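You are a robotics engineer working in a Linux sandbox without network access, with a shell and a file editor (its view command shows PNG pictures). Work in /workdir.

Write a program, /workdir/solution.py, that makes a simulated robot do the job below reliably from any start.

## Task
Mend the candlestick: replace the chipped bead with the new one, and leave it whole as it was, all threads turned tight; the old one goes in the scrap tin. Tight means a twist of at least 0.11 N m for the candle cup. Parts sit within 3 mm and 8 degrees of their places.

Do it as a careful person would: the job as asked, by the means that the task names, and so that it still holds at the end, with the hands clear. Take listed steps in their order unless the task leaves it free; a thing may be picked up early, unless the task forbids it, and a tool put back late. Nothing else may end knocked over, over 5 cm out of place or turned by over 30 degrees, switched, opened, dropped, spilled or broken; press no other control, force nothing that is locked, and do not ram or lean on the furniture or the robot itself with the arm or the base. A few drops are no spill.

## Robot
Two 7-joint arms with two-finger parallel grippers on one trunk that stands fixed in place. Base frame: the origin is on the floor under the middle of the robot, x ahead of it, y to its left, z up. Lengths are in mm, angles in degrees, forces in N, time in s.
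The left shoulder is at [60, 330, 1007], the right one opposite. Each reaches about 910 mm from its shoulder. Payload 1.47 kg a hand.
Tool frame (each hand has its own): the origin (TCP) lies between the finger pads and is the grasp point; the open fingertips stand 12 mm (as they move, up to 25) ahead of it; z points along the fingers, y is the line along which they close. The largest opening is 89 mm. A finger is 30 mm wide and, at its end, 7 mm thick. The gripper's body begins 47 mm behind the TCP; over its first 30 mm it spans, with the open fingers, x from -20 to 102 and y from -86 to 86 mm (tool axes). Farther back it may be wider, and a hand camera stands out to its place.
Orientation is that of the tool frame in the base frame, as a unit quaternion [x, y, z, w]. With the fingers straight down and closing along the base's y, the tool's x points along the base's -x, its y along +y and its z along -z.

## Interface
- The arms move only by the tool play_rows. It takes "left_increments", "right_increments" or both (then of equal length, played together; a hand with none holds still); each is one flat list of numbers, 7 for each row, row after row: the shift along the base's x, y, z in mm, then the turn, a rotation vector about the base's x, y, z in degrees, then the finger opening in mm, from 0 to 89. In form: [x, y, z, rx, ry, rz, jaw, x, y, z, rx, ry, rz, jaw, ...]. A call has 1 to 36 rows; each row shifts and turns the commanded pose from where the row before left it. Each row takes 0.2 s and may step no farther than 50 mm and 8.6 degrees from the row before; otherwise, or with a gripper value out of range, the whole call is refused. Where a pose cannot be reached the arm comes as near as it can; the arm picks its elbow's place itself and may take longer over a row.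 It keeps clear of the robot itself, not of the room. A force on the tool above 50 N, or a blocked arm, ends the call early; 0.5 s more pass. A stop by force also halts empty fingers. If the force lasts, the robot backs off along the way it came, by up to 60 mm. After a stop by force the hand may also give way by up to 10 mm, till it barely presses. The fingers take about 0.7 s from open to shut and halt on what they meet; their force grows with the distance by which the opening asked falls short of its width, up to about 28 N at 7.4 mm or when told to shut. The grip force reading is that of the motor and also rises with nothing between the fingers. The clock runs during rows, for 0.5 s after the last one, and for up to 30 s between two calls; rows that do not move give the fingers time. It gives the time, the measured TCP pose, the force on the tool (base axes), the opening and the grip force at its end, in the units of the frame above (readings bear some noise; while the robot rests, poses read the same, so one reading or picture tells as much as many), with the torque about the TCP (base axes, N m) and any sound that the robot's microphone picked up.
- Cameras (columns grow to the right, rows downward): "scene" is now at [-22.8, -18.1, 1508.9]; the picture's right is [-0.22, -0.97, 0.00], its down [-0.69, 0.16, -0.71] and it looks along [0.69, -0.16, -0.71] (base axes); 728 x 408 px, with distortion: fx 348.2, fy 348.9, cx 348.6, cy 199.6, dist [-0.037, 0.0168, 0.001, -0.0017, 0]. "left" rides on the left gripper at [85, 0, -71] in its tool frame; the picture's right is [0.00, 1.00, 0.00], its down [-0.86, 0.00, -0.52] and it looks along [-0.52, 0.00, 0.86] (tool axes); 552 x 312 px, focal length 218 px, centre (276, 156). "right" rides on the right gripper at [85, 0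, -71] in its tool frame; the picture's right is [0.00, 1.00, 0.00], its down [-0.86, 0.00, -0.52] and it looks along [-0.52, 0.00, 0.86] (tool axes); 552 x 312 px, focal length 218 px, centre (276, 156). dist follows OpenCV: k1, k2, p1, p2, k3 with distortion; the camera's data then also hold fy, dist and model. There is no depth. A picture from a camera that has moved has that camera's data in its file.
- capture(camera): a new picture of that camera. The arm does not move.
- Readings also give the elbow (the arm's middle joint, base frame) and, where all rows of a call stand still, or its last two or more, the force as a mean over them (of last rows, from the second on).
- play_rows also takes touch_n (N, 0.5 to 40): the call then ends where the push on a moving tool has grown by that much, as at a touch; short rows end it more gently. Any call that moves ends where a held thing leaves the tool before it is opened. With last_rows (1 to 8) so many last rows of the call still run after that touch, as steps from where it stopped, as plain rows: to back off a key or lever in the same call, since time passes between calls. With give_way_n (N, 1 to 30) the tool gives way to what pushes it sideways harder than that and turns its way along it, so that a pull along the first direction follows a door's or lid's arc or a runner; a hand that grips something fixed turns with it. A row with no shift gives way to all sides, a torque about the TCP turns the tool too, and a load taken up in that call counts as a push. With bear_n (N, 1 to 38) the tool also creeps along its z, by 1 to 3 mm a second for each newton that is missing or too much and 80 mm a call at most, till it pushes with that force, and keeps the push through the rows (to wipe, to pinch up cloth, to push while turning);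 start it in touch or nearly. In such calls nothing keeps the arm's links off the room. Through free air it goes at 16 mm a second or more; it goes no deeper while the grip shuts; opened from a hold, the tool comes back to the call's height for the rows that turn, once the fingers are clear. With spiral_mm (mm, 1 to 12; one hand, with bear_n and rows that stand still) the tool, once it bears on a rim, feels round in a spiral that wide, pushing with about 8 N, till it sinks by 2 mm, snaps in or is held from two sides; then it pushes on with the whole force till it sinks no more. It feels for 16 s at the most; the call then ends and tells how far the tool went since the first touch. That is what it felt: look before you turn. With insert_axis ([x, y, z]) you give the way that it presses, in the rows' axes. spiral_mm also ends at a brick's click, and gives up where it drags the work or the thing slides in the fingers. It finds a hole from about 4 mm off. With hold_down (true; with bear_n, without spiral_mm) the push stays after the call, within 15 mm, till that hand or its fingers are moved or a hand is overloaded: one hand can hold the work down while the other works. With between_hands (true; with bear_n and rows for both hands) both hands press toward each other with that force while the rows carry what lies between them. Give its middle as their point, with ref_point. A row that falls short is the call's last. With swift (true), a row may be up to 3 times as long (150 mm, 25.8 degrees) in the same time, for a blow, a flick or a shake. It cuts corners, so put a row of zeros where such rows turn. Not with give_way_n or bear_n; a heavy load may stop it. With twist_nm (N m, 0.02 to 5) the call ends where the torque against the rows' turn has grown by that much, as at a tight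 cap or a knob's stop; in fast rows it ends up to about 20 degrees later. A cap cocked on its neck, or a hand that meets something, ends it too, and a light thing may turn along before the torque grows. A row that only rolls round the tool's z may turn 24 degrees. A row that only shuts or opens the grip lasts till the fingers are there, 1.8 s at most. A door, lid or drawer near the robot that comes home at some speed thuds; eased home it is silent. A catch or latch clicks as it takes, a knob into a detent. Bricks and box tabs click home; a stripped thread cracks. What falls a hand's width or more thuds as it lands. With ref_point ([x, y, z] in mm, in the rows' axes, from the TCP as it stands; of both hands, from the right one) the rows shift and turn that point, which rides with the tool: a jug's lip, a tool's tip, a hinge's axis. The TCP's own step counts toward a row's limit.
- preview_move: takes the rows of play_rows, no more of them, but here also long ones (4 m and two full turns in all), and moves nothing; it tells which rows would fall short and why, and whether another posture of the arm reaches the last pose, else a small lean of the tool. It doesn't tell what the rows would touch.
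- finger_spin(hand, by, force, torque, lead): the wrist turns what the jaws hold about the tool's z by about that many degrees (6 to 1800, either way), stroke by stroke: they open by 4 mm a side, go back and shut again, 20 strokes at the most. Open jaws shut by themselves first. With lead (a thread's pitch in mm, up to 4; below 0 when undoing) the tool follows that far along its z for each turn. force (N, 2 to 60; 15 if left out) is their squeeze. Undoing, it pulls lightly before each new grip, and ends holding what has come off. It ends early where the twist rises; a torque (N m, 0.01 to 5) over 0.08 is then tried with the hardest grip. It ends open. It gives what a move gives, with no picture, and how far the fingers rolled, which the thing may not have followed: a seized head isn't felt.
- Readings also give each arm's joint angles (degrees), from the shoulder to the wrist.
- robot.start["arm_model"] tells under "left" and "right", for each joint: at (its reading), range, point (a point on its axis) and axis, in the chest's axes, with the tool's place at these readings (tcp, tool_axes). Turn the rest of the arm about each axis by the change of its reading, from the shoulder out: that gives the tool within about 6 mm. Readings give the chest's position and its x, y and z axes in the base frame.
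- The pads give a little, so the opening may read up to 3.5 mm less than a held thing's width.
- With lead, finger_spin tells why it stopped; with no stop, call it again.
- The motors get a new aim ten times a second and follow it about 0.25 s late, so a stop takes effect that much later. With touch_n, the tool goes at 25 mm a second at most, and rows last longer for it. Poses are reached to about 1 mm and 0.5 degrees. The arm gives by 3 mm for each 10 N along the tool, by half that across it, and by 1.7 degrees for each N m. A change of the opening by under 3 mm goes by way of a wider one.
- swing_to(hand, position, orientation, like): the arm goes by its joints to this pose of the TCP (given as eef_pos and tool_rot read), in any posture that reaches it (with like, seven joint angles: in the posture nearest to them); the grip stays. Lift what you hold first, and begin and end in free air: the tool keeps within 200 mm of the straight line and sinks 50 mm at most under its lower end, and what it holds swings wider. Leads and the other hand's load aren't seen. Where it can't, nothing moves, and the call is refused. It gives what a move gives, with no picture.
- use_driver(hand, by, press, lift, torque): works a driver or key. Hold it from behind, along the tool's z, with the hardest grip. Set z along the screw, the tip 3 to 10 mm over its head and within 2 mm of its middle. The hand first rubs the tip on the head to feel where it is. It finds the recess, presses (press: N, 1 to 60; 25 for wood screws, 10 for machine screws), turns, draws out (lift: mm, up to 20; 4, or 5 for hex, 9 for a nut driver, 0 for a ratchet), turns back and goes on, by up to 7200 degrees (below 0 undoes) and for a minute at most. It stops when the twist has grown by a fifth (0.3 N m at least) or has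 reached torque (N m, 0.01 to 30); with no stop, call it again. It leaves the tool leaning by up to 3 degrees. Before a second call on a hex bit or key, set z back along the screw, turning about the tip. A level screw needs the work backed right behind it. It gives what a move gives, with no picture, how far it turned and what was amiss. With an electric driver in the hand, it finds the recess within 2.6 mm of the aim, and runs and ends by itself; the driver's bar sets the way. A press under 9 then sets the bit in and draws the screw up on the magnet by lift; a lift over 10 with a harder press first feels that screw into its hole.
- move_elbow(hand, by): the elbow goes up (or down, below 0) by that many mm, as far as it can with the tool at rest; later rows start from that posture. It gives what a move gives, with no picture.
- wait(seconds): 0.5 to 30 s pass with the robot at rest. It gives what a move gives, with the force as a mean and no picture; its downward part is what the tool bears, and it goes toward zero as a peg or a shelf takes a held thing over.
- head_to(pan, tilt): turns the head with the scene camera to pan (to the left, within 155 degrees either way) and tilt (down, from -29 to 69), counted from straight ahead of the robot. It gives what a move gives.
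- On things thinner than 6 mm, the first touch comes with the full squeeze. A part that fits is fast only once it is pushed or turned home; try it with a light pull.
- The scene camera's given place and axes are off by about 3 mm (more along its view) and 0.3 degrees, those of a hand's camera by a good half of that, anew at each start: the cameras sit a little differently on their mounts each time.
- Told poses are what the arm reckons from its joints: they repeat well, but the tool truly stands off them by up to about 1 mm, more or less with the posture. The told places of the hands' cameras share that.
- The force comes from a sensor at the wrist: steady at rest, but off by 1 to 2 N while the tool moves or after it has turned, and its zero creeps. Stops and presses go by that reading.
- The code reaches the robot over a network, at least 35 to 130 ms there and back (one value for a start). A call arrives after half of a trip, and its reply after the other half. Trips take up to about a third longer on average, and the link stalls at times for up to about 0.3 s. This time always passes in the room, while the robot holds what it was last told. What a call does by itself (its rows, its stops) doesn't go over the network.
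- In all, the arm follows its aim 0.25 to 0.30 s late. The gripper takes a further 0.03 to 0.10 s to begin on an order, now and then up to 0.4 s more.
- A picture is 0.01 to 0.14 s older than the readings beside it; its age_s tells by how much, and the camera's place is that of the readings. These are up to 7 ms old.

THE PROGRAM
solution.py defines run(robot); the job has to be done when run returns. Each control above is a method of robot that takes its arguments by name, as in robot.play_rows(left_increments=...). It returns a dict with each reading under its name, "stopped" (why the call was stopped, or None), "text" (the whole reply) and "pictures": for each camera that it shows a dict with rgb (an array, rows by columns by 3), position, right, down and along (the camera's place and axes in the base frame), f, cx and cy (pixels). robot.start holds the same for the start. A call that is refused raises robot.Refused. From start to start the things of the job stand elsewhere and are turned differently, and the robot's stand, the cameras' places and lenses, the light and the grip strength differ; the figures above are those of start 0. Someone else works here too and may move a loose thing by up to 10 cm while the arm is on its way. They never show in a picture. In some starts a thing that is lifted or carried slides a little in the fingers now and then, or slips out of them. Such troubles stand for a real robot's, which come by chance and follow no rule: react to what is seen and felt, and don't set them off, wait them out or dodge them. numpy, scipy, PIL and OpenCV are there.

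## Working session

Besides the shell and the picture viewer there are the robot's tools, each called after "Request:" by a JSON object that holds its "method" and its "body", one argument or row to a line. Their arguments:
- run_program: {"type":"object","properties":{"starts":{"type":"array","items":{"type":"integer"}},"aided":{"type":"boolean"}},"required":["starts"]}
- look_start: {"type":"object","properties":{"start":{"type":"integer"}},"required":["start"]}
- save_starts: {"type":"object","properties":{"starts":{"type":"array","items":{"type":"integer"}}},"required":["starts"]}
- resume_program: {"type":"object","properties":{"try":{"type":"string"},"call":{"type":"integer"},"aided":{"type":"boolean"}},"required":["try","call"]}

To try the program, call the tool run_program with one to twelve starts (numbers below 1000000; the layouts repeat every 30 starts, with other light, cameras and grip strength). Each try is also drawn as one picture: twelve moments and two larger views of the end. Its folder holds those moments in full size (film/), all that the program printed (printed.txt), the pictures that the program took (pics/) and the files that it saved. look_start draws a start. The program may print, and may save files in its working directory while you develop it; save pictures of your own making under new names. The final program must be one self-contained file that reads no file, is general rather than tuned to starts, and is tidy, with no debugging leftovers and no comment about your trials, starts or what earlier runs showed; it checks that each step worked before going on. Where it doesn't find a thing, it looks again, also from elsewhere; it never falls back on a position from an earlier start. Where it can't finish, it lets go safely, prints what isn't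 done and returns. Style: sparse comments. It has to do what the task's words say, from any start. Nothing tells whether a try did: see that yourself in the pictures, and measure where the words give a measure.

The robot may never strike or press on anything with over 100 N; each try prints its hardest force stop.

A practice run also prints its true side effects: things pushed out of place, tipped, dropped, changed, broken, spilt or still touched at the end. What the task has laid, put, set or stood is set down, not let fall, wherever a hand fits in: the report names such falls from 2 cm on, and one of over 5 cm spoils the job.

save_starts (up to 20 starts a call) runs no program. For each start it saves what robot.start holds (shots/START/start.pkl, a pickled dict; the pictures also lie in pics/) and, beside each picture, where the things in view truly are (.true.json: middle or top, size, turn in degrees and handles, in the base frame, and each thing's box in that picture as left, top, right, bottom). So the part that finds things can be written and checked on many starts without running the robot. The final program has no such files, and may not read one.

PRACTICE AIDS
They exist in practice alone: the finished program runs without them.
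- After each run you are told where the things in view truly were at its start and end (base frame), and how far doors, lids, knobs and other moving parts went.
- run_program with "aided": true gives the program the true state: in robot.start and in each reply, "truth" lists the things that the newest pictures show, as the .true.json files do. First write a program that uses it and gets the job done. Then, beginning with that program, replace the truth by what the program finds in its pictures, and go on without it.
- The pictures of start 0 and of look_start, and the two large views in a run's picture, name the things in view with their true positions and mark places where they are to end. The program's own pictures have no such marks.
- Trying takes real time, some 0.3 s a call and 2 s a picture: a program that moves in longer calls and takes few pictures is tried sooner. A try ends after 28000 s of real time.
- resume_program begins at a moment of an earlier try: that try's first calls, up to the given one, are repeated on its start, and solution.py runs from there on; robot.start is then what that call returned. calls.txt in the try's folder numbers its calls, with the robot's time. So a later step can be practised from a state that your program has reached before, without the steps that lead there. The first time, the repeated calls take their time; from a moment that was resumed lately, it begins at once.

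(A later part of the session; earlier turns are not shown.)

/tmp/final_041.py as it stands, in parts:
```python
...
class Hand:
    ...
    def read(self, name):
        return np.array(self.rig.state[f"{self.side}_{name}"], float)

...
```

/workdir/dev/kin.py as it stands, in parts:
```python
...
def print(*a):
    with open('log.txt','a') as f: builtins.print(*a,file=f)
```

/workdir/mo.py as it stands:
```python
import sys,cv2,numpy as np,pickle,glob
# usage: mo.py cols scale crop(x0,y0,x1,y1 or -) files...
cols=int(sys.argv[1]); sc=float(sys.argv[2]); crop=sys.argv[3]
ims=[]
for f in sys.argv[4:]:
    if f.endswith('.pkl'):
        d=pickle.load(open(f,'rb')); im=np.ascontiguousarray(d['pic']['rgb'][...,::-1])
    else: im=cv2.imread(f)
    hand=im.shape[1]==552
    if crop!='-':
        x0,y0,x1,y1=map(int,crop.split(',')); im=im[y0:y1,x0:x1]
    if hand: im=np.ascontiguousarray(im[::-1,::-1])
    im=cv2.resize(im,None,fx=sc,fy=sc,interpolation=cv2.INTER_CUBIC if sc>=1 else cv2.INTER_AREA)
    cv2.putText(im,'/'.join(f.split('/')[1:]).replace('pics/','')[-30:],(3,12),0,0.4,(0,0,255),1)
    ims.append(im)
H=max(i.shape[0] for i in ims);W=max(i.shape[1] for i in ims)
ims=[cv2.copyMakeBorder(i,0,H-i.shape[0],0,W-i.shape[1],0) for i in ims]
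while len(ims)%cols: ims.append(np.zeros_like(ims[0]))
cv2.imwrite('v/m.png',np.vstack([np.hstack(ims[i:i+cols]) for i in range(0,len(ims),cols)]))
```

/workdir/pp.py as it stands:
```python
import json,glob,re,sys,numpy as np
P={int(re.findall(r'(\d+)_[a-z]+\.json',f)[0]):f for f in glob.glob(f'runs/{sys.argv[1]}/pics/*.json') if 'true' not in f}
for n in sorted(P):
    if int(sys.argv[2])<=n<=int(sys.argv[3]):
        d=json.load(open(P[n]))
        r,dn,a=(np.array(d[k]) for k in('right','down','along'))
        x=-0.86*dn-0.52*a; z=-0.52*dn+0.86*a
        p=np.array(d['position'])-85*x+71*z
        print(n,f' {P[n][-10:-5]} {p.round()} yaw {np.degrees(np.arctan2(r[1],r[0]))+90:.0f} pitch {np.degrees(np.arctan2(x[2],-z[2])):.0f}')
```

Request:
{"method": "run_program", "body": {
  "starts": [230,231,232,233,234,235,236,237,238,239]
}}

```text
start 230: the program ran to its end; ended at 450 s after 257 calls; force stops 0; side effects: none; picture: runs/041_start230/film.png
truly, at the start (base frame, mm): candlestick foot middle [590.0, -34.0, 839.0], turned -109.0 degrees; large blue bead middle [590.0, -34.0, 801.0], turned -109.0 degrees; large yellow bead middle [590.0, -34.0, 823.0], turned -109.0 degrees; large red bead middle [590.0, -34.0, 843.0], turned -109.0 degrees; large yellow bead middle [590.0, -34.0, 863.0], turned -109.0 degrees; new bead middle [705.0, 65.0, 775.0], turned 135.0 degrees; brass drip dish middle [590.0, -34.0, 907.0], turned -109.0 degrees; candle cup middle [590.0, -34.0, 929.0], turned -109.0 degrees; chipped bead middle [590.0, -34.0, 885.0], turned -109.0 degrees; stick scrap top [588.0, -227.0, 764.0], turned -77.0 degrees; spare bead tray middle [569.0, 175.0, 766.0], turned -82.0 degrees; scrap tin middle [588.0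, -227.0, 774.0], turned -77.0 degrees
truly, at the end (base frame, mm): candlestick foot middle [590.0, -33.0, 839.0], turned -109.0 degrees; large blue bead middle [590.0, -33.0, 801.0], turned -109.0 degrees; large yellow bead middle [590.0, -33.0, 823.0], turned -109.0 degrees; large red bead middle [590.0, -33.0, 843.0], turned -109.0 degrees; large yellow bead middle [590.0, -33.0, 863.0], turned -110.0 degrees; new bead middle [590.0, -33.0, 885.0], turned 135.0 degrees; brass drip dish middle [590.0, -33.0, 907.0], turned -159.0 degrees; candle cup middle [590.0, -33.0, 929.0], turned 83.0 degrees; chipped bead middle [590.0, -230.0, 779.0], turned -127.0 degrees; stick scrap top [588.0, -227.0, 764.0], turned -77.0 degrees; candlestick leaflet middle [602.0, 477.0, 893.0], turned -88.0 degrees; scrap tin middle [588.0, -227.0, 774.0], turned -77.0 degrees; spare bead tray middle [569.0, 175.0, 766.0], turned -82.0 degrees
truly, parts that move: packing drawer slides from 0 (shut) to 320 (open) mm: 0 at the start, 0 to 0 on the way, 0 at the end; tape measure rewind button slides from 0 (shut) to 1 (open) mm: -0 at the start, -0 to -0 on the way, -0 at the end
Setback: the drip dish slipped out of the fingers.

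start 231: the program ran to its end; ended at 385 s after 224 calls; force stops 0; side effects: none; picture: runs/041_start231/film.png
truly, at the start (base frame, mm): candlestick foot middle [608.0, 234.0, 839.0], turned -97.0 degrees; large blue bead middle [608.0, 234.0, 801.0], turned -97.0 degrees; large yellow bead middle [608.0, 234.0, 823.0], turned -97.0 degrees; large red bead middle [608.0, 234.0, 843.0], turned -97.0 degrees; large yellow bead middle [608.0, 234.0, 863.0], turned -97.0 degrees; new bead middle [508.0, 341.0, 781.0], turned 89.0 degrees; brass drip dish middle [608.0, 234.0, 907.0], turned -97.0 degrees; candle cup middle [608.0, 234.0, 929.0], turned -97.0 degrees; chipped bead middle [608.0, 234.0, 885.0], turned -97.0 degrees; stick scrap top [519.0, -33.0, 764.0], turned -102.0 degrees; spare bead tray middle [540.0, 370.0, 766.0], turned -90.0 degrees; scrap tin middle [519.0, -33.0, 774.0], turned -102.0 degrees
truly, at the end (base frame, mm): candlestick foot middle [609.0, 235.0, 839.0], turned -96.0 degrees; large blue bead middle [609.0, 235.0, 801.0], turned -96.0 degrees; large yellow bead middle [609.0, 235.0, 823.0], turned -96.0 degrees; large red bead middle [609.0, 235.0, 843.0], turned -97.0 degrees; large yellow bead middle [609.0, 235.0, 863.0], turned -97.0 degrees; new bead middle [609.0, 236.0, 885.0], turned 78.0 degrees; brass drip dish middle [609.0, 236.0, 907.0], turned -87.0 degrees; candle cup middle [609.0, 235.0, 929.0], turned 104.0 degrees; chipped bead middle [526.0, -33.0, 779.0], turned -113.0 degrees; stick scrap top [519.0, -33.0, 764.0], turned -102.0 degrees; spare bead tray middle [540.0, 370.0, 766.0], turned -90.0 degrees; kitchen scale tare button middle [729.0, -375.0, 779.0], slid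 to -0.0 (shut 0.0, open 2.0); small flowered vase middle [749.0, 403.0, 789.0], turned -150.0 degrees
truly, parts that move: kitchen scale tare button slides from 0 (shut) to 2 (open) mm: -0 at the start, -0 to -0 on the way, -0 at the end; tape measure rewind button slides from 0 (shut) to 1 (open) mm: -0 at the start, -0 to -0 on the way, -0 at the end; packing drawer slides from 0 (shut) to 320 (open) mm: 0 at the start, 0 to 0 on the way, 0 at the end

start 232: the program ran to its end; ended at 480 s after 283 calls; force stops 0; side effects: none; picture: runs/041_start232/film.png
truly, at the start (base frame, mm): candlestick foot middle [544.0, -47.0, 839.0], turned -83.0 degrees; large blue bead middle [544.0, -47.0, 801.0], turned -83.0 degrees; large yellow bead middle [544.0, -47.0, 823.0], turned -83.0 degrees; large red bead middle [544.0, -47.0, 843.0], turned -83.0 degrees; large yellow bead middle [544.0, -47.0, 863.0], turned -83.0 degrees; new bead middle [641.0, 77.0, 775.0], turned 157.0 degrees; brass drip dish middle [544.0, -47.0, 907.0], turned -83.0 degrees; candle cup middle [544.0, -47.0, 929.0], turned -83.0 degrees; chipped bead middle [544.0, -47.0, 885.0], turned -83.0 degrees; stick scrap top [539.0, -230.0, 764.0], turned -101.0 degrees; spare bead tray middle [529.0, 197.0, 766.0], turned -93.0 degrees; scrap tin middle [539.0, -230.0, 774.0], turned -101.0 degrees
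truly, at the end (base frame, mm): candlestick foot middle [544.0, -47.0, 839.0], turned -84.0 degrees; large blue bead middle [544.0, -47.0, 801.0], turned -84.0 degrees; large yellow bead middle [544.0, -47.0, 823.0], turned -84.0 degrees; large red bead middle [544.0, -47.0, 843.0], turned -85.0 degrees; large yellow bead middle [544.0, -47.0, 863.0], turned -85.0 degrees; new bead middle [543.0, -48.0, 885.0], turned 173.0 degrees; brass drip dish middle [544.0, -48.0, 907.0], turned -85.0 degrees; candle cup middle [544.0, -47.0, 929.0], turned 110.0 degrees; chipped bead middle [539.0, -227.0, 779.0], turned -126.0 degrees; stick scrap top [539.0, -230.0, 764.0], turned -101.0 degrees; candlestick leaflet middle [553.0, 486.0, 893.0], turned -91.0 degrees; scrap tin middle [539.0, -230.0, 774.0], turned -101.0 degrees; spare bead tray middle [529.0, 197.0, 766.0], turned -93.0 degrees; round medallion blank middle [720.0, -355.0, 762.0], turned -90.0 degrees; polished cabochon stone middle [725.0, -270.0, 765.0], turned -90.0 degrees
truly, parts that move: tape measure rewind button slides from 0 (shut) to 1 (open) mm: -0 at the start, -0 to -0 on the way, -0 at the end
Setback: the new bead slipped out of the fingers.

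start 233: the program ran to its end; ended at 414 s after 241 calls; force stops 0; side effects: none; picture: runs/041_start233/film.png
truly, at the start (base frame, mm): candlestick foot middle [657.0, -14.0, 839.0], turned -105.0 degrees; large blue bead middle [657.0, -14.0, 801.0], turned -105.0 degrees; large yellow bead middle [657.0, -14.0, 823.0], turned -105.0 degrees; large red bead middle [657.0, -14.0, 843.0], turned -105.0 degrees; large yellow bead middle [657.0, -14.0, 863.0], turned -105.0 degrees; new bead middle [798.0, 136.0, 775.0], turned 134.0 degrees; brass drip dish middle [657.0, -14.0, 907.0], turned -105.0 degrees; candle cup middle [657.0, -14.0, 929.0], turned -105.0 degrees; chipped bead middle [657.0, -14.0, 885.0], turned -105.0 degrees; stick scrap top [620.0, -164.0, 764.0], turned -90.0 degrees
truly, at the end (base frame, mm): candlestick foot middle [657.0, -15.0, 839.0], turned -104.0 degrees; large blue bead middle [657.0, -15.0, 801.0], turned -104.0 degrees; large yellow bead middle [657.0, -15.0, 823.0], turned -104.0 degrees; large red bead middle [657.0, -15.0, 843.0], turned -105.0 degrees; large yellow bead middle [657.0, -15.0, 863.0], turned -105.0 degrees; new bead middle [657.0, -14.0, 885.0], turned -47.0 degrees; brass drip dish middle [657.0, -15.0, 907.0], turned -18.0 degrees; candle cup middle [657.0, -15.0, 929.0], turned 84.0 degrees; chipped bead middle [621.0, -166.0, 779.0], turned -132.0 degrees; stick scrap top [620.0, -164.0, 764.0], turned -90.0 degrees; candlestick leaflet middle [673.0, 518.0, 893.0], turned -90.0 degrees; scrap tin middle [620.0, -164.0, 774.0], turned -90.0 degrees; spare bead tray middle [650.0, 203.0, 766.0], turned -71.0 degrees
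truly, parts that move: packing drawer slides from 0 (shut) to 320 (open) mm: 0 at the start, 0 to 0 on the way, 0 at the end; tape measure rewind button slides from 0 (shut) to 1 (open) mm: -0 at the start, -0 to -0 on the way, -0 at the end

start 234: the program ran to its end; ended at 383 s after 221 calls; force stops 0; side effects: none; picture: runs/041_start234/film.png
truly, at the start (base frame, mm): candlestick foot middle [586.0, 13.0, 839.0], turned -125.0 degrees; large blue bead middle [586.0, 13.0, 801.0], turned -125.0 degrees; large yellow bead middle [586.0, 13.0, 823.0], turned -125.0 degrees; large red bead middle [586.0, 13.0, 843.0], turned -125.0 degrees; large yellow bead middle [586.0, 13.0, 863.0], turned -125.0 degrees; new bead middle [580.0, -105.0, 775.0], turned 75.0 degrees; brass drip dish middle [586.0, 13.0, 907.0], turned -125.0 degrees; candle cup middle [586.0, 13.0, 929.0], turned -125.0 degrees; chipped bead middle [586.0, 13.0, 885.0], turned -125.0 degrees; stick scrap top [539.0, -209.0, 764.0], turned -81.0 degrees; scrap tin middle [539.0, -209.0, 774.0], turned -81.0 degrees; spare bead tray middle [538.0, 180.0, 766.0], turned -96.0 degrees; polished cabochon stone middle [725.0, -270.0, 765.0], turned -90.0 degrees; round medallion blank middle [720.0, -355.0, 762.0], turned -90.0 degrees; polished cabochon stone middle [750.0, -310.0, 765.0], turned -90.0 degrees
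truly, at the end (base frame, mm): candlestick foot middle [584.0, 13.0, 839.0], turned -126.0 degrees; large blue bead middle [584.0, 13.0, 801.0], turned -126.0 degrees; large yellow bead middle [584.0, 13.0, 823.0], turned -126.0 degrees; large red bead middle [584.0, 13.0, 843.0], turned -127.0 degrees; large yellow bead middle [584.0, 13.0, 863.0], turned -127.0 degrees; new bead middle [584.0, 12.0, 885.0], turned 133.0 degrees; brass drip dish middle [584.0, 13.0, 907.0], turned -128.0 degrees; candle cup middle [584.0, 13.0, 929.0], turned 63.0 degrees; chipped bead middle [542.0, -212.0, 779.0], turned -82.0 degrees; stick scrap top [539.0, -209.0, 764.0], turned -81.0 degrees; candlestick leaflet middle [560.0, 494.0, 893.0], turned -87.0 degrees; spare bead tray middle [538.0, 180.0, 766.0], turned -96.0 degrees; kitchen scale tare button middle [729.0, -575.0, 779.0], slid to -0.0 (shut 0.0, open 2.0)
truly, parts that move: tape measure rewind button slides from 0 (shut) to 1 (open) mm: -0 at the start, -0 to -0 on the way, -0 at the end; packing drawer slides from 0 (shut) to 320 (open) mm: 0 at the start, 0 to 0 on the way, 0 at the end; kitchen scale tare button slides from 0 (shut) to 2 (open) mm: -0 at the start, -0 to -0 on the way, -0 at the end

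start 235: the program ran to its end; ended at 398 s after 222 calls; force stops 0; side effects: none; picture: runs/041_start235/film.png
truly, at the start (base frame, mm): candlestick foot middle [649.0, 54.0, 839.0], turned -63.0 degrees; large blue bead middle [649.0, 54.0, 801.0], turned -63.0 degrees; large yellow bead middle [649.0, 54.0, 823.0], turned -63.0 degrees; large red bead middle [649.0, 54.0, 843.0], turned -63.0 degrees; large yellow bead middle [649.0, 54.0, 863.0], turned -63.0 degrees; new bead middle [778.0, 161.0, 775.0], turned -44.0 degrees; brass drip dish middle [649.0, 54.0, 907.0], turned -63.0 degrees; candle cup middle [649.0, 54.0, 929.0], turned -63.0 degrees; chipped bead middle [649.0, 54.0, 885.0], turned -63.0 degrees; stick scrap top [627.0, -127.0, 764.0], turned -89.0 degrees; spare bead tray middle [621.0, 294.0, 766.0], turned -91.0 degrees; scrap tin middle [627.0, -127.0, 774.0], turned -89.0 degrees
truly, at the end (base frame, mm): candlestick foot middle [649.0, 53.0, 839.0], turned -63.0 degrees; large blue bead middle [649.0, 53.0, 801.0], turned -63.0 degrees; large yellow bead middle [649.0, 53.0, 823.0], turned -63.0 degrees; large red bead middle [649.0, 53.0, 843.0], turned -63.0 degrees; large yellow bead middle [649.0, 53.0, 863.0], turned -64.0 degrees; new bead middle [648.0, 53.0, 885.0], turned -38.0 degrees; brass drip dish middle [650.0, 52.0, 907.0], turned -67.0 degrees; candle cup middle [649.0, 53.0, 929.0], turned 111.0 degrees; chipped bead middle [632.0, -132.0, 779.0], turned -36.0 degrees; stick scrap top [627.0, -127.0, 764.0], turned -89.0 degrees; spare bead tray middle [621.0, 294.0, 766.0], turned -91.0 degrees; candlestick leaflet middle [656.0, 602.0, 893.0], turned -93.0 degrees
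truly, parts that move: tape measure rewind button slides from 0 (shut) to 1 (open) mm: -0 at the start, -0 to -0 on the way, -0 at the end; packing drawer slides from 0 (shut) to 320 (open) mm: 0 at the start, 0 to 0 on the way, 0 at the end

start 236: the program ran to its end; ended at 392 s after 232 calls; force stops 0; side effects: none; picture: runs/041_start236/film.png
truly, at the start (base frame, mm): candlestick foot middle [616.0, 44.0, 839.0], turned -100.0 degrees; large blue bead middle [616.0, 44.0, 801.0], turned -100.0 degrees; large yellow bead middle [616.0, 44.0, 823.0], turned -100.0 degrees; large red bead middle [616.0, 44.0, 843.0], turned -100.0 degrees; large yellow bead middle [616.0, 44.0, 863.0], turned -100.0 degrees; new bead middle [741.0, 95.0, 775.0], turned 68.0 degrees; brass drip dish middle [616.0, 44.0, 907.0], turned -100.0 degrees; candle cup middle [616.0, 44.0, 929.0], turned -100.0 degrees; chipped bead middle [616.0, 44.0, 885.0], turned -100.0 degrees; stick scrap top [785.0, -29.0, 764.0], turned 147.0 degrees; spare bead tray middle [639.0, 275.0, 766.0], turned -78.0 degrees
truly, at the end (base frame, mm): candlestick foot middle [616.0, 43.0, 839.0], turned -101.0 degrees; large blue bead middle [616.0, 43.0, 801.0], turned -101.0 degrees; large yellow bead middle [616.0, 43.0, 823.0], turned -102.0 degrees; large red bead middle [616.0, 43.0, 843.0], turned -102.0 degrees; large yellow bead middle [616.0, 43.0, 863.0], turned -102.0 degrees; new bead middle [616.0, 42.0, 885.0], turned 99.0 degrees; brass drip dish middle [616.0, 42.0, 907.0], turned -145.0 degrees; candle cup middle [616.0, 43.0, 929.0], turned 86.0 degrees; chipped bead middle [795.0, -31.0, 779.0], turned -102.0 degrees; stick scrap top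 [786.0, -28.0, 764.0], turned 147.0 degrees; spare bead tray middle [639.0, 275.0, 766.0], turned -78.0 degrees; candlestick leaflet middle [663.0, 606.0, 893.0], turned -89.0 degrees
truly, parts that move: tape measure rewind button slides from 0 (shut) to 1 (open) mm: -0 at the start, -0 to -0 on the way, -0 at the end; packing drawer slides from 0 (shut) to 320 (open) mm: 0 at the start, 0 to 0 on the way, 0 at the end

start 237: the program ran to its end; ended at 518 s after 291 calls; force stops 0; side effects: none; picture: runs/041_start237/film.png
truly, at the start (base frame, mm): candlestick foot middle [603.0, -30.0, 839.0], turned -87.0 degrees; large blue bead middle [603.0, -30.0, 801.0], turned -87.0 degrees; large yellow bead middle [603.0, -30.0, 823.0], turned -87.0 degrees; large red bead middle [603.0, -30.0, 843.0], turned -87.0 degrees; large yellow bead middle [603.0, -30.0, 863.0], turned -87.0 degrees; new bead middle [694.0, 88.0, 775.0], turned 118.0 degrees; brass drip dish middle [603.0, -30.0, 907.0], turned -87.0 degrees; candle cup middle [603.0, -30.0, 929.0], turned -87.0 degrees; chipped bead middle [603.0, -30.0, 885.0], turned -87.0 degrees; stick scrap top [583.0, -211.0, 764.0], turned -104.0 degrees
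truly, at the end (base frame, mm): candlestick foot middle [603.0, -30.0, 839.0], turned -88.0 degrees; large blue bead middle [603.0, -30.0, 801.0], turned -88.0 degrees; large yellow bead middle [603.0, -30.0, 823.0], turned -88.0 degrees; large red bead middle [603.0, -30.0, 843.0], turned -88.0 degrees; large yellow bead middle [603.0, -30.0, 863.0], turned -88.0 degrees; new bead middle [603.0, -30.0, 885.0], turned 145.0 degrees; brass drip dish middle [603.0, -30.0, 907.0], turned -88.0 degrees; candle cup middle [603.0, -30.0, 929.0], turned 85.0 degrees; chipped bead middle [587.0, -210.0, 779.0], turned -128.0 degrees; stick scrap top [583.0, -211.0, 764.0], turned -104.0 degrees; candlestick leaflet middle [627.0, 457.0, 893.0], turned -90.0 degrees; scrap tin middle [583.0, -211.0, 774.0], turned -104.0 degrees; spare bead tray middle [574.0, 152.0, 766.0], turned -115.0 degrees
truly, parts that move: tape measure rewind button slides from 0 (shut) to 1 (open) mm: -0 at the start, -0 to -0 on the way, -0 at the end; kitchen scale tare button slides from 0 (shut) to 2 (open) mm: -0 at the start, -0 to -0 on the way, -0 at the end; packing drawer slides from 0 (shut) to 320 (open) mm: 0 at the start, 0 to 0 on the way, 0 at the end
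Setback: the candle cup is not where it was.

start 238: the program ran to its end; ended at 497 s after 304 calls; force stops 0; side effects: none; picture: runs/041_start238/film.png
truly, at the start (base frame, mm): candlestick foot middle [609.0, 197.0, 839.0], turned -122.0 degrees; large blue bead middle [609.0, 197.0, 801.0], turned -122.0 degrees; large yellow bead middle [609.0, 197.0, 823.0], turned -122.0 degrees; large red bead middle [609.0, 197.0, 843.0], turned -122.0 degrees; large yellow bead middle [609.0, 197.0, 863.0], turned -122.0 degrees; new bead middle [807.0, 107.0, 775.0], turned -119.0 degrees; brass drip dish middle [609.0, 197.0, 907.0], turned -122.0 degrees; candle cup middle [609.0, 197.0, 929.0], turned -122.0 degrees; chipped bead middle [609.0, 197.0, 885.0], turned -122.0 degrees; stick scrap top [566.0, -33.0, 764.0], turned -113.0 degrees; scrap tin middle [566.0, -33.0, 774.0], turned -113.0 degrees; spare bead tray middle [565.0, 349.0, 766.0], turned -83.0 degrees
truly, at the end (base frame, mm): candlestick foot middle [610.0, 196.0, 839.0], turned -120.0 degrees; large blue bead middle [610.0, 196.0, 801.0], turned -120.0 degrees; large yellow bead middle [610.0, 196.0, 823.0], turned -120.0 degrees; large red bead middle [610.0, 196.0, 843.0], turned -121.0 degrees; large yellow bead middle [610.0, 196.0, 863.0], turned -121.0 degrees; new bead middle [610.0, 196.0, 885.0], turned -119.0 degrees; brass drip dish middle [611.0, 196.0, 907.0], turned -120.0 degrees; candle cup middle [610.0, 196.0, 929.0], turned 72.0 degrees; chipped bead middle [570.0, -33.0, 779.0], turned -131.0 degrees; stick scrap top [566.0, -33.0, 764.0], turned -113.0 degrees; spare bead tray middle [565.0, 349.0, 766.0], turned -83.0 degrees
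truly, parts that move: tape measure rewind button slides from 0 (shut) to 1 (open) mm: -0 at the start, -0 to -0 on the way, -0 at the end; packing drawer slides from 0 (shut) to 320 (open) mm: 0 at the start, 0 to 0 on the way, 0 at the end
Setback: the drip dish does not go onto the rod.

start 239: the program ran to its end; ended at 381 s after 219 calls; force stops 0; side effects: none; picture: runs/041_start239/film.png
truly, at the start (base frame, mm): candlestick foot middle [673.0, -76.0, 839.0], turned -27.0 degrees; large blue bead middle [673.0, -76.0, 801.0], turned -27.0 degrees; large yellow bead middle [673.0, -76.0, 823.0], turned -27.0 degrees; large red bead middle [673.0, -76.0, 843.0], turned -27.0 degrees; large yellow bead middle [673.0, -76.0, 863.0], turned -27.0 degrees; new bead middle [452.0, 182.0, 775.0], turned 30.0 degrees; brass drip dish middle [673.0, -76.0, 907.0], turned -27.0 degrees; candle cup middle [673.0, -76.0, 929.0], turned -27.0 degrees; chipped bead middle [673.0, -76.0, 885.0], turned -27.0 degrees; stick scrap top [522.0, -230.0, 764.0], turned -114.0 degrees; scrap tin middle [522.0, -230.0, 774.0], turned -114.0 degrees; spare bead tray middle [546.0, 167.0, 766.0], turned -87.0 degrees
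truly, at the end (base frame, mm): candlestick foot middle [672.0, -76.0, 839.0], turned -27.0 degrees; large blue bead middle [672.0, -76.0, 801.0], turned -27.0 degrees; large yellow bead middle [672.0, -76.0, 823.0], turned -27.0 degrees; large red bead middle [672.0, -76.0, 843.0], turned -28.0 degrees; large yellow bead middle [672.0, -76.0, 863.0], turned -28.0 degrees; new bead middle [672.0, -76.0, 885.0], turned -125.0 degrees; brass drip dish middle [672.0, -76.0, 907.0], turned -28.0 degrees; candle cup middle [672.0, -76.0, 929.0], turned 166.0 degrees; chipped bead middle [523.0, -227.0, 779.0], turned -58.0 degrees; stick scrap top [522.0, -230.0, 764.0], turned -114.0 degrees; candlestick leaflet middle [565.0, 503.0, 893.0], turned -92.0 degrees; scrap tin middle [522.0, -230.0, 774.0], turned -114.0 degrees; round medallion blank middle [720.0, -355.0, 762.0], turned -90.0 degrees; polished cabochon stone middle [725.0, -270.0, 765.0], turned -90.0 degrees
truly, parts that move: tape measure rewind button slides from 0 (shut) to 1 (open) mm: -0 at the start, -0 to -0 on the way, -0 at the end
```

```bash
cd /workdir; for s in 238 237; do awk '{d=$2-p; p=$2; if ($1>125 && $1<250) printf "%s:%s%.1f ", $1, ($4=="capture"?"C":($4=="play_rows"?"":$4)), d}' runs/041_start$s/calls.txt; echo; python pp.py 041_start$s 150 300; done
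```

```text
126:1.0 127:1.4 128:2.2 129:C0.1 130:1.9 131:C0.1 132:2.8 133:C0.0 134:2.1 135:2.9 136:1.6 137:C0.0 138:1.8 139:3.3 140:1.0 141:1.7 142:1.0 143:1.8 144:1.0 145:1.8 146:1.0 147:1.8 148:1.0 149:1.9 150:1.0 151:1.7 152:1.1 153:1.7 154:1.1 155:1.7 156:1.2 157:1.8 158:1.2 159:1.7 160:1.0 161:1.8 162:1.0 163:1.7 164:1.0 165:1.8 166:1.1 167:1.7 168:1.0 169:1.8 170:1.0 171:1.7 172:1.0 173:1.8 174:1.0 175:1.8 176:1.0 177:1.8 178:1.0 179:1.7 180:1.3 181:1.8 182:1.0 183:1.8 184:1.9 185:1.8 186:1.9 187:1.6 188:1.2 189:1.3 190:1.4 191:C0.0 192:2.2 193:1.6 194:1.6 195:1.2 196:1.0 197:2.1 198:4.0 199:C0.0 200:2.0 201:C0.0 202:1.9 203:C0.0 204:C0.7 205:5.1 206:C0.0 207:1.9 208:3.0 209:C0.1 210:2.1 211:2.4 212:C0.0 213:2.0 214:C0.0 215:2.6 216:C0.1 217:2.0 218:2.2 219:1.6 220:C0.0 221:1.8 222:4.1 223:1.2 224:1.7 225:1.5 226:1.0 227:1.4 228:1.4 229:C0.0 230:1.6 231:C0.1 232:2.8 233:C0.1 234:1.5 235:2.6 236:5.7 237:C0.0 238:1.6 239:3.5 240:1.0 241:1.8 242:1.2 243:1.8 244:4.7 245:1.6 246:1.2 247:1.2 248:3.4 249:C0.1 
157  _left [711. 287. 975.] yaw 0 pitch 0
159  _left [712. 287. 827.] yaw -0 pitch -0
162  _left [712. 288. 782.] yaw -0 pitch -0
166  _left [610. 197. 985.] yaw -13 pitch -0
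226  _left [732. 238. 985.] yaw -15 pitch -0
234  _left [611. 198. 974.] yaw 107 pitch -0
236  _left [611. 196. 973.] yaw -14 pitch 0
239  _left [611. 197. 974.] yaw 226 pitch 0
240  scene [  18.   27. 1403.] yaw 13 pitch 73
242  _left [734. 241. 843.] yaw -15 pitch -0
245  _left [733. 241. 844.] yaw 45 pitch 0
248  _left [731. 240. 974.] yaw -15 pitch -0
250  _left [732. 241. 827.] yaw -15 pitch -0
253  _left [732. 240. 783.] yaw -15 pitch -0
257  _left [611. 197. 985.] yaw -14 pitch -0
267  _left [687.  86. 972.] yaw -15 pitch -0
269  _left [690.  86. 840.] yaw -15 pitch 0
271  _left [688.  86. 792.] yaw -15 pitch 0
275  _left [610. 198. 986.] yaw 136 pitch -0
288  _left [609. 197. 947.] yaw 136 pitch 0
295  _left [611. 196. 946.] yaw 136 pitch 0
300  _left [611. 196. 947.] yaw 136 pitch -0
126:2.0 127:C0.1 128:2.7 129:C0.1 130:1.1 131:1.9 132:2.3 133:3.1 134:C0.1 135:2.1 136:4.1 137:1.3 138:1.9 139:1.4 140:1.1 141:1.5 142:1.6 143:C0.1 144:1.9 145:C0.1 146:2.1 147:4.3 148:C0.1 149:2.0 150:C0.1 151:2.0 152:C0.1 153:C0.5 154:5.4 155:C0.1 156:2.6 157:6.5 158:C0.1 159:2.7 160:5.9 161:C0.1 162:1.8 163:C0.2 164:2.7 165:C0.2 166:1.3 167:1.3 168:3.0 169:3.4 170:C0.1 171:2.6 172:1.7 173:1.9 174:1.2 175:1.0 176:2.0 177:4.3 178:move_elbow1.1 179:C0.2 180:2.0 181:C0.1 182:2.0 183:C0.1 184:C0.5 185:4.6 186:C0.2 187:1.8 188:3.2 189:C0.2 190:2.4 191:2.1 192:C0.1 193:1.8 194:C0.2 195:2.9 196:C0.1 197:2.0 198:2.7 199:3.2 200:C0.2 201:2.3 202:2.0 203:1.2 204:1.1 205:1.9 206:3.9 207:C0.2 208:1.9 209:C0.2 210:2.0 211:C0.1 212:C0.4 213:4.9 214:C0.2 215:1.6 216:3.3 217:C0.1 218:2.5 219:2.6 220:C0.1 221:1.9 222:C0.1 223:2.7 224:C0.1 225:1.6 226:2.7 227:5.1 228:C0.2 229:2.4 230:3.9 231:4.7 232:2.0 233:1.4 234:1.1 235:3.6 236:C0.1 237:1.6 238:4.1 239:1.1 240:3.5 241:C0.2 242:1.3 243:4.1 244:1.1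 245:3.5 246:C0.1 247:1.0 248:1.3 249:4.1 
154  right [ 726. -186.  975.] yaw -60 pitch 0
156  right [ 726. -187.  827.] yaw -60 pitch -0
158  right [ 727. -187.  783.] yaw -60 pitch -0
164  right [603. -30. 987.] yaw 29 pitch 0
174  right [ 708. -114.  973.] yaw 15 pitch -0
176  right [ 713. -112.  839.] yaw 15 pitch -0
179  right [604. -30. 974.] yaw 149 pitch -0
181  right [603. -30. 974.] yaw 29 pitch -0
184  right [603. -29. 974.] yaw 269 pitch -0
185  scene [  22.   -7. 1404.] yaw -3 pitch 74
187  right [743. -37. 854.] yaw 30 pitch 12
191  right [745. -38. 857.] yaw 240 pitch -12
194  right [728. -46. 975.] yaw 64 pitch 12
196  right [747. -38. 834.] yaw 64 pitch 12
198  right [747. -38. 789.] yaw 64 pitch 12
204  right [ 639. -343.  988.] yaw 30 pitch 60
214  right [604. -30. 975.] yaw 149 pitch -0
216  right [603. -31. 975.] yaw 29 pitch 0
218  right [603. -29. 975.] yaw 269 pitch 0
219  scene [  22.   -7. 1404.] yaw -3 pitch 74
221  right [ 663. -324.  855.] yaw -0 pitch 0
224  right [ 663. -323.  854.] yaw 60 pitch -0
227  right [ 646. -329.  976.] yaw 28 pitch -24
229  right [ 671. -329.  837.] yaw 28 pitch -24
232  right [ 671. -330.  791.] yaw 28 pitch -24
236  right [ 704. -121.  988.] yaw 45 pitch 60
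244  right [603. -30. 976.] yaw 149 pitch 0
246  right [604. -31. 975.] yaw 29 pitch 0
248  right [603. -30. 974.] yaw 269 pitch -0
249  scene [  22.   -7. 1404.] yaw -3 pitch 74
251  right [ 717. -112.  856.] yaw 15 pitch 0
254  right [ 717. -111.  856.] yaw 75 pitch 0
257  right [ 707. -112.  975.] yaw 15 pitch 0
259  right [ 712. -111.  839.] yaw 15 pitch -0
262  right [ 712. -110.  795.] yaw 15 pitch -0
266  right [603. -30. 986.] yaw 179 pitch -0
275  right [604. -31. 948.] yaw 179 pitch -0
280  right [604. -31. 948.] yaw 179 pitch -0
286  right [603. -31. 948.] yaw 179 pitch -0
292  right [603. -30. 948.] yaw 179 pitch -0
298  right [603. -30. 948.] yaw 179 pitch -0
```

```bash
cd /workdir; d=runs/041_start238/pics; e=runs/041_start237/pics; python mo.py 3 0.8 - $(for n in 162 166 226 253 257; do echo $d/${n}_left.png; done) $(for n in 176 187 221 229; do echo $e/${n}_right.png; done)
```

```text
(no output)
```

View /workdir/v/m.png

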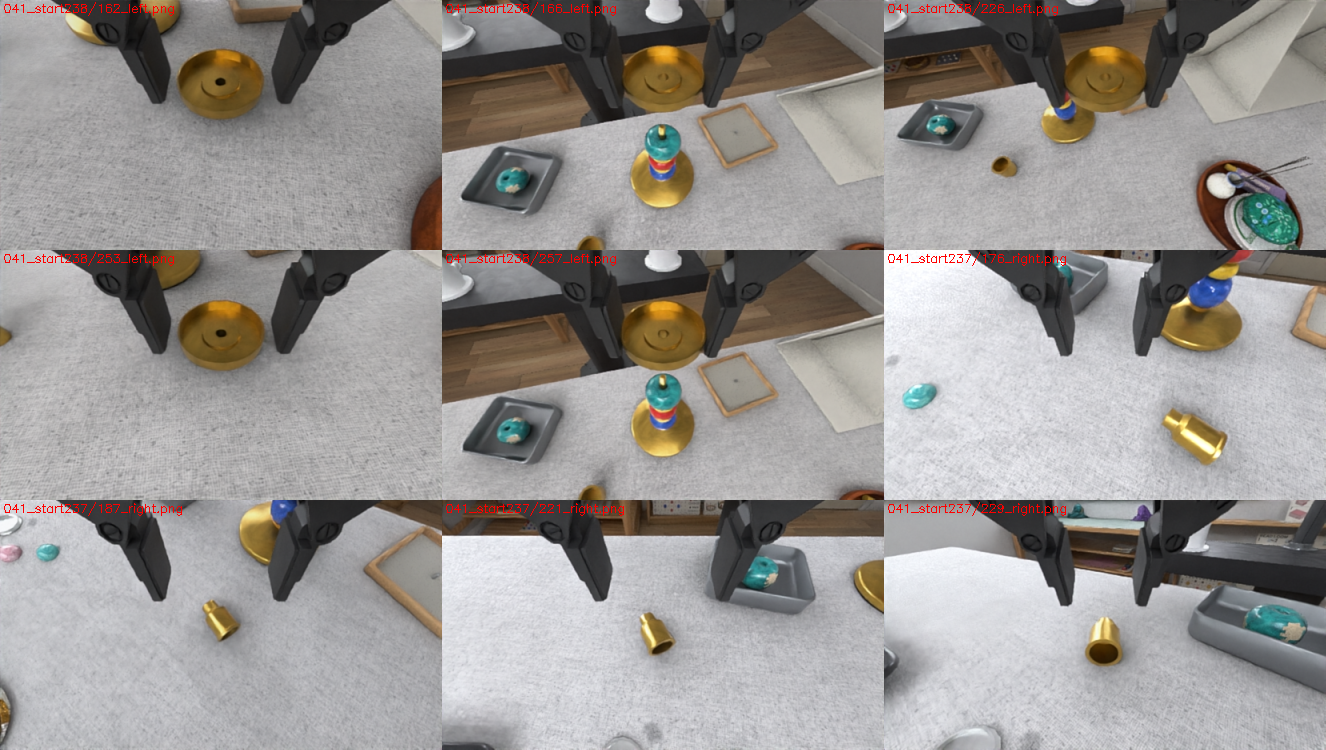

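```bash
cd /workdir; cat > solution.py <<'E'
def run(robot):
    s = robot.start
    print({k[5:]: v for k, v in s.items() if k.startswith('left_')}, s['stopped'])
    t = robot.capture(camera='left')['truth'] + robot.capture(camera='scene')['truth']
    print([(t['name'], t['centre'], t.get('yaw'), t.get('tilt')) for t in t if t['name'] in ('candlestick foot', 'brass drip dish')])
E
cp solution.py dev/peek.py
```

```text
(no output)
```

Request:
{"method": "resume_program", "body": {
  "try": "041_start238",
  "call": 139,
  "aided": true
}}

```text
start 238: the program ran to its end; ended at 233 s after 2 calls; force stops 0; side effects: stick dish is still touched; picture: runs/042_start238/film.png
truly, at the start (base frame, mm): candlestick foot middle [609.0, 197.0, 839.0], turned -122.0 degrees; large blue bead middle [609.0, 197.0, 801.0], turned -122.0 degrees; large yellow bead middle [609.0, 197.0, 823.0], turned -122.0 degrees; large red bead middle [609.0, 197.0, 843.0], turned -122.0 degrees; large yellow bead middle [609.0, 197.0, 863.0], turned -122.0 degrees; new bead middle [807.0, 107.0, 775.0], turned -119.0 degrees; brass drip dish middle [609.0, 197.0, 907.0], turned -122.0 degrees; candle cup middle [609.0, 197.0, 929.0], turned -122.0 degrees; chipped bead middle [609.0, 197.0, 885.0], turned -122.0 degrees; stick scrap top [566.0, -33.0, 764.0], turned -113.0 degrees; scrap tin middle [566.0, -33.0, 774.0], turned -113.0 degrees; spare bead tray middle [565.0, 349.0, 766.0], turned -83.0 degrees
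truly, at the end (base frame, mm): candlestick foot middle [610.0, 196.0, 839.0], turned -120.0 degrees; large blue bead middle [610.0, 196.0, 801.0], turned -120.0 degrees; large yellow bead middle [610.0, 196.0, 823.0], turned -120.0 degrees; large red bead middle [610.0, 196.0, 843.0], turned -120.0 degrees; large yellow bead middle [610.0, 197.0, 863.0], turned -120.0 degrees; new bead middle [610.0, 197.0, 885.0], turned -118.0 degrees; brass drip dish middle [604.0, 198.0, 926.0], turned -118.0 degrees; candle cup middle [687.0, 86.0, 779.0], turned -30.0 degrees; chipped bead middle [570.0, -33.0, 779.0], turned -131.0 degrees; stick scrap top [566.0, -33.0, 764.0], turned -113.0 degrees; spare bead tray middle [565.0, 349.0, 766.0], turned -83.0 degrees; scrap tin middle [566.0, -33.0, 774.0], turned -113.0 degrees; small flowered vase middle [799.0, 403.0, 789.0], turned -150.0 degrees; polished cabochon stone middle [775.0, -70.0, 765.0], turned -90.0 degrees; tape measure rewind button middle [852.0, 434.0, 802.0], slid to -0.0 (shut 0.0, open 1.0); round wooden tray middle [834.0, 431.0, 766.0], turned -150.0 degrees
truly, parts that move: tape measure rewind button slides from 0 (shut) to 1 (open) mm: -0 at the start, -0 to -0 on the way, -0 at the end; packing drawer slides from 0 (shut) to 320 (open) mm: 0 at the start, 0 to 0 on the way, 0 at the end
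{'eef_pos': [611.0, 196.4, 944.0], 'tool_rot': [0.993, -0.115, 0.0, -0.003], 'wrist_force': [0.1, -0.1, 0.5], 'ft_torque': [-0.01, 0.03, 0.0], 'grip_width': 53.6, 'grasp_force': 28.2, 'joint angles': [10.6, 19.7, 3.7, 95.4, -1.7, 65.0, 1.6], 'elbow': [205.0, 298.8, 1265.0]} stopped in row 14 (left hand): the force on the tool changed by as much as was asked; the commanded pose now lies on the row's line, as far along as the tool got
[('candlestick foot', [610.0, 196.0, 839.0], -120.0, 0), ('brass drip dish', [604.0, 198.0, 926.0], -118.0, 0), ('candlestick foot', [610.0, 196.0, 839.0], -120.0, 0), ('brass drip dish', [604.0, 198.0, 926.0], -118.0, 0)]
```

```bash
cd /workdir; cat > t13.py <<'E'
import glob,re,sys,numpy as np
np.set_printoptions(precision=1,suppress=True,linewidth=200)
num=lambda s:np.array([float(x) for x in re.findall(r'-?\d+\.?\d*(?:e[-+]\d+)?',s)])
for d in sorted(glob.glob('runs/*/log.txt')):
    for l in open(d):
        m=re.search(r'SLID (\w+) (\[.*?\])->(\[.*?\])',l)
        if m and 'touch' not in l and 'bear' not in l and 'twist' not in l and not re.search(r' -?(300|299|330)\.',l):
            a,b=num(m[2]),num(m[3]); print(d[5:-8],l.split()[0],m[1],b-a,re.search(r' d(\[.*?\])',l)[1],re.search(r'\] (\[.*?\]) F',l)[1], re.search(r' w(\S+)',l)[1])
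E
python t13.py | tail -50
```

```text
020_start15 149 dish [-0.8  0.1  2.6 -0.2] [-0. -0. 190.5 -0. ] [-14.7 0. 0.1] 53.7
020_start16 154 cup [ 0.9  0.2 18.5 -0.1] [-18.1 6.3 179.6 0. ] [-60.1 0.3 -0. ] 26.8
020_start3 108 new [-0.2  0.3  3.  -0.6] [-0. -0. 187.7 0. ] [105.1 -0.2 -0. ] 38.0
020_start3 144 cup [-1.  -2.7  0.1  0.5] [-93. -96.1 0.7 141.5] [126.5 0.1 0.4] 26.4
020_start4 62 cup [1.2 0.6 2.8 0. ] [-52.9 126.9 0.1 -131.2] [44.9 -0.1 -0. ] 26.0
021_start27 146 cup [ 0.4 -0.1  3.9 -0.1] [-24. -8.7 191.7 -0. ] [15.1 0. 0. ] 26.9
021_start28 63 cup [0.  1.2 3.4 0.1] [ 7. -1.7 -170.5 0.2] [-14.7 0.3 0.2] 25.9
021_start34 130 dish [-1.6  0.5  2.3 -0.7] [ 20.1 -127. -0.1 -4.1] [26. -0. 0.1] 53.5
022_start60 213 cup [-2.4 -0.6  0.  -7.5] [ 82.5 -102. 0.3 -136.1] [15. -53.4 -0.1] 26.7
022_start65 165 new [ -0.3  -0.1   0.6 -24. ] [171.5 -48.5 -0.4 29.9] [-75.1 -12.2 0.1] 39.5
022_start67 181 dish [-0.1 -0.2  3.3 -0.1] [-102.9 -81.3 0.6 -16.6] [-31.4 0.1 -0. ] 53.7
023_start62 181 cup [   0.6   -0.6    0.  -119.8] [-0.5 38.3 0.7 74.9] [-29.7 -59.9 -0.3] 27.0
023_start70 233 dish [ -0.8  -0.8   0.  -96.4] [ 6. -204.6 -0.3 60.1] [45.6 -60.3 -0.6] 55.6
023_start71 246 cup [ -1.3  -0.1   0.4 -10.2] [21.3 16.2 1. -95.4] [-74.9 -59.7 -0.1] 26.0
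023_start73 62 cup [-0.7  2.5  0.8 -0.1] [131. 34. 0.5 -147. ] [-29.8 0.1 -0.1] 25.8
023_start73 295 cup [ 1.5  1.3 -0.4 -6.2] [ -2.1 -29.3 0.6 -165. ] [-74.9 -55.2 -0.1] 26.9
023_start73 332 cup [-0.3 -3.1  0.3 -0.1] [-131.8 -32.7 -0.9 146.8] [116.5 0.1 0.1] 26.9
024_start70 145 dish [-1.  -0.2  2.7 -0.4] [-32.2 5.9 202.8 -0. ] [-105.3 0. 0.2] 53.5
024_start70 189 cup [   0.4    0.8    0.3 -119.8] [27. -7.3 2.1 75.1] [-14.1 -60. -0.6] 26.9
024_start70 221 cup [ -0.5  -0.2   0.8 -56.1] [7.8 -3. -0.5 5. ] [-14.9 -59.7 0.1] 26.0
024_start70 277 cup [ -0.2   0.2   0.2 -59. ] [-30.4 17.9 0.4 14.6] [-15.3 -60.1 0.5] 26.0
024_start70 309 cup [  0.5   0.    0.4 -57.5] [8.3 0.8 0.1 4.9] [-15.1 -60.2 0.1] 26.5
024_start70 340 cup [  0.1   0.3   1.  -58. ] [-29.8 3.1 1. -8.9] [-15.3 -60. 0.4] 26.9
024_start70 371 cup [  0.2  -0.2  -0.4 -60.1] [-30.4 5.8 1.3 6.8] [-15.3 -59.9 0.1] 26.5
024_start70 401 cup [  0.   -0.1   0.4 -58.1] [6.6 -2.4 -0.1 -4.1] [-14.8 -59.9 -0.4] 26.0
024_start73 64 cup [-0.6  2.4 -0.1 -0.1] [ -0.9 1. -173. -0.1] [-29.7 -0.1 -0.1] 26.9
024_start73 236 cup [0.4 0.1 2.7 0. ] [ 0. 0. 191.6 -0. ] [-14.9 -0. -0.2] 25.8
024_start73 237 cup [-0.1 -3.   0.1  0.3] [-56.4 -122.1 0.9 131.8] [116.9 -0.3 0.3] 25.8
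024_start77 62 cup [ 0.4 -2.2  0.7  0. ] [103.6 86.7 -0.5 -138.9] [-14.6 0.2 -0.1] 26.5
024_start77 211 dish [   1.2    0.1   -0.6 -120.2] [ 4.9 -48.3 0.1 149.8] [59.4 -59.9 0.7] 54.1
024_start79 80 cup [-0.6 -1.2  2.7  0.1] [ 61.9 122.1 -0.9 -137.6] [-14.7 -0.2 0.1] 25.9
024_start79 192 cup [0.5 0.7 4.2 0. ] [-54.7 -129.1 -1.1 137.8] [122.6 -0.2 -0. ] 25.9
026_start79 182 new [ -1.1   0.7   0.6 -27.4] [ 76.6 -254.8 -0.2 13.4] [29.6 -38.5 -0. ] 38.1
026_start79 230 dish [ -3.9  -0.4   1.4 -93.4] [-153.9 41.1 0.1 -29.8] [30.4 -60.1 -0.4] 54.0
026_start79 284 dish [  -0.7    0.     1.  -118.6] [-33.8 -22.4 1.1 165.1] [29.9 -59.6 0.1] 54.0
028_start113 478 new [-2.4 -0.5  0.8 -4.2] [ 0. 0. 197.9 0. ] [-59.8 -23.9 -0.4] 38.1
028_start113 545 new [-2.5  0.3  1.3 -3.8] [ -0.6 0.7 -175.6 0.1] [-60.1 -23.9 0.2] 38.1
028_start113 731 new [-1.6  0.4  0.2 -3.1] [ 0. 0. 197.2 -0. ] [-60. -24.2 -0.2] 38.1
028_start113 764 new [-1.3 -0.1  0.5 -2.2] [0.2 -0. 1. 0. ] [-60. -24.2 -0.1] 38.1
028_start113 952 new [ -2.2  -1.5  -0.1 -18.1] [ -5.5 -10.5 0. -165.4] [-59.9 -33. -0. ] 39.4
029_start143 112 new [ 0.1 -0.4  0.3 -2.7] [-8.7 -5.4 -26.8 -0. ] [28.1 -1.8 -0.3] 39.6
029_start143 115 new [ 0.4 -0.2  0.  -2.5] [120.6 -55.3 0.8 31. ] [29.6 -3.3 -0.2] 39.6
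029_start143 118 new [-0.2  0.2 -0.9 -3.6] [111.9 -54.1 -0.8 29.4] [31.1 -4.9 -0. ] 39.6
029_start143 121 new [ 0.4 -0.3  0.1 -2.6] [103.3 -52.3 -2.1 28. ] [32.6 -6.5 0.1] 39.6
029_start143 124 new [-0.8  0.4  0.9 -3.6] [95.5 -51.1 -2.8 26.4] [34. -8.1 0.1] 39.6
029_start143 127 new [-0.1 -0.3 -0.8 -3.6] [87. -49.4 -3.7 24.9] [35.5 -9.7 0.2] 39.6
029_start147 61 cup [0.7 0.6 2.2 0.2] [ 98.2 -63.8 -0.1 -163.7] [15.3 -0. 0.3] 26.0
030_start156 155 cup [-0.1 -0.1  3.2  0.6] [-18.5 8.1 192.1 -0. ] [-60.2 0.2 -0.1] 26.1
030_start173 61 cup [ 1.   0.3  2.8 -0.2] [ 57. -129.4 -0.8 -163.1] [15.2 -0.1 0.1] 26.0
040_start180 101 old [-0.5  0.3  3.2 -0.4] [-39.1 -146.8 0.3 -23. ] [-0.1 0.1 -0.3] 38.0
```

```bash
cd /workdir && cat src/*.py > solution.py && cmp solution.py /tmp/final_041.py && echo same && wc solution.py && python -c "import ast;ast.parse(open('solution.py').read())" && ls src
```

```text
same
 1512  8324 70446 solution.py
00_head.py
10_view.py
20_find.py
25_bench.py
30_robot.py
40_world.py
50_job.py
```

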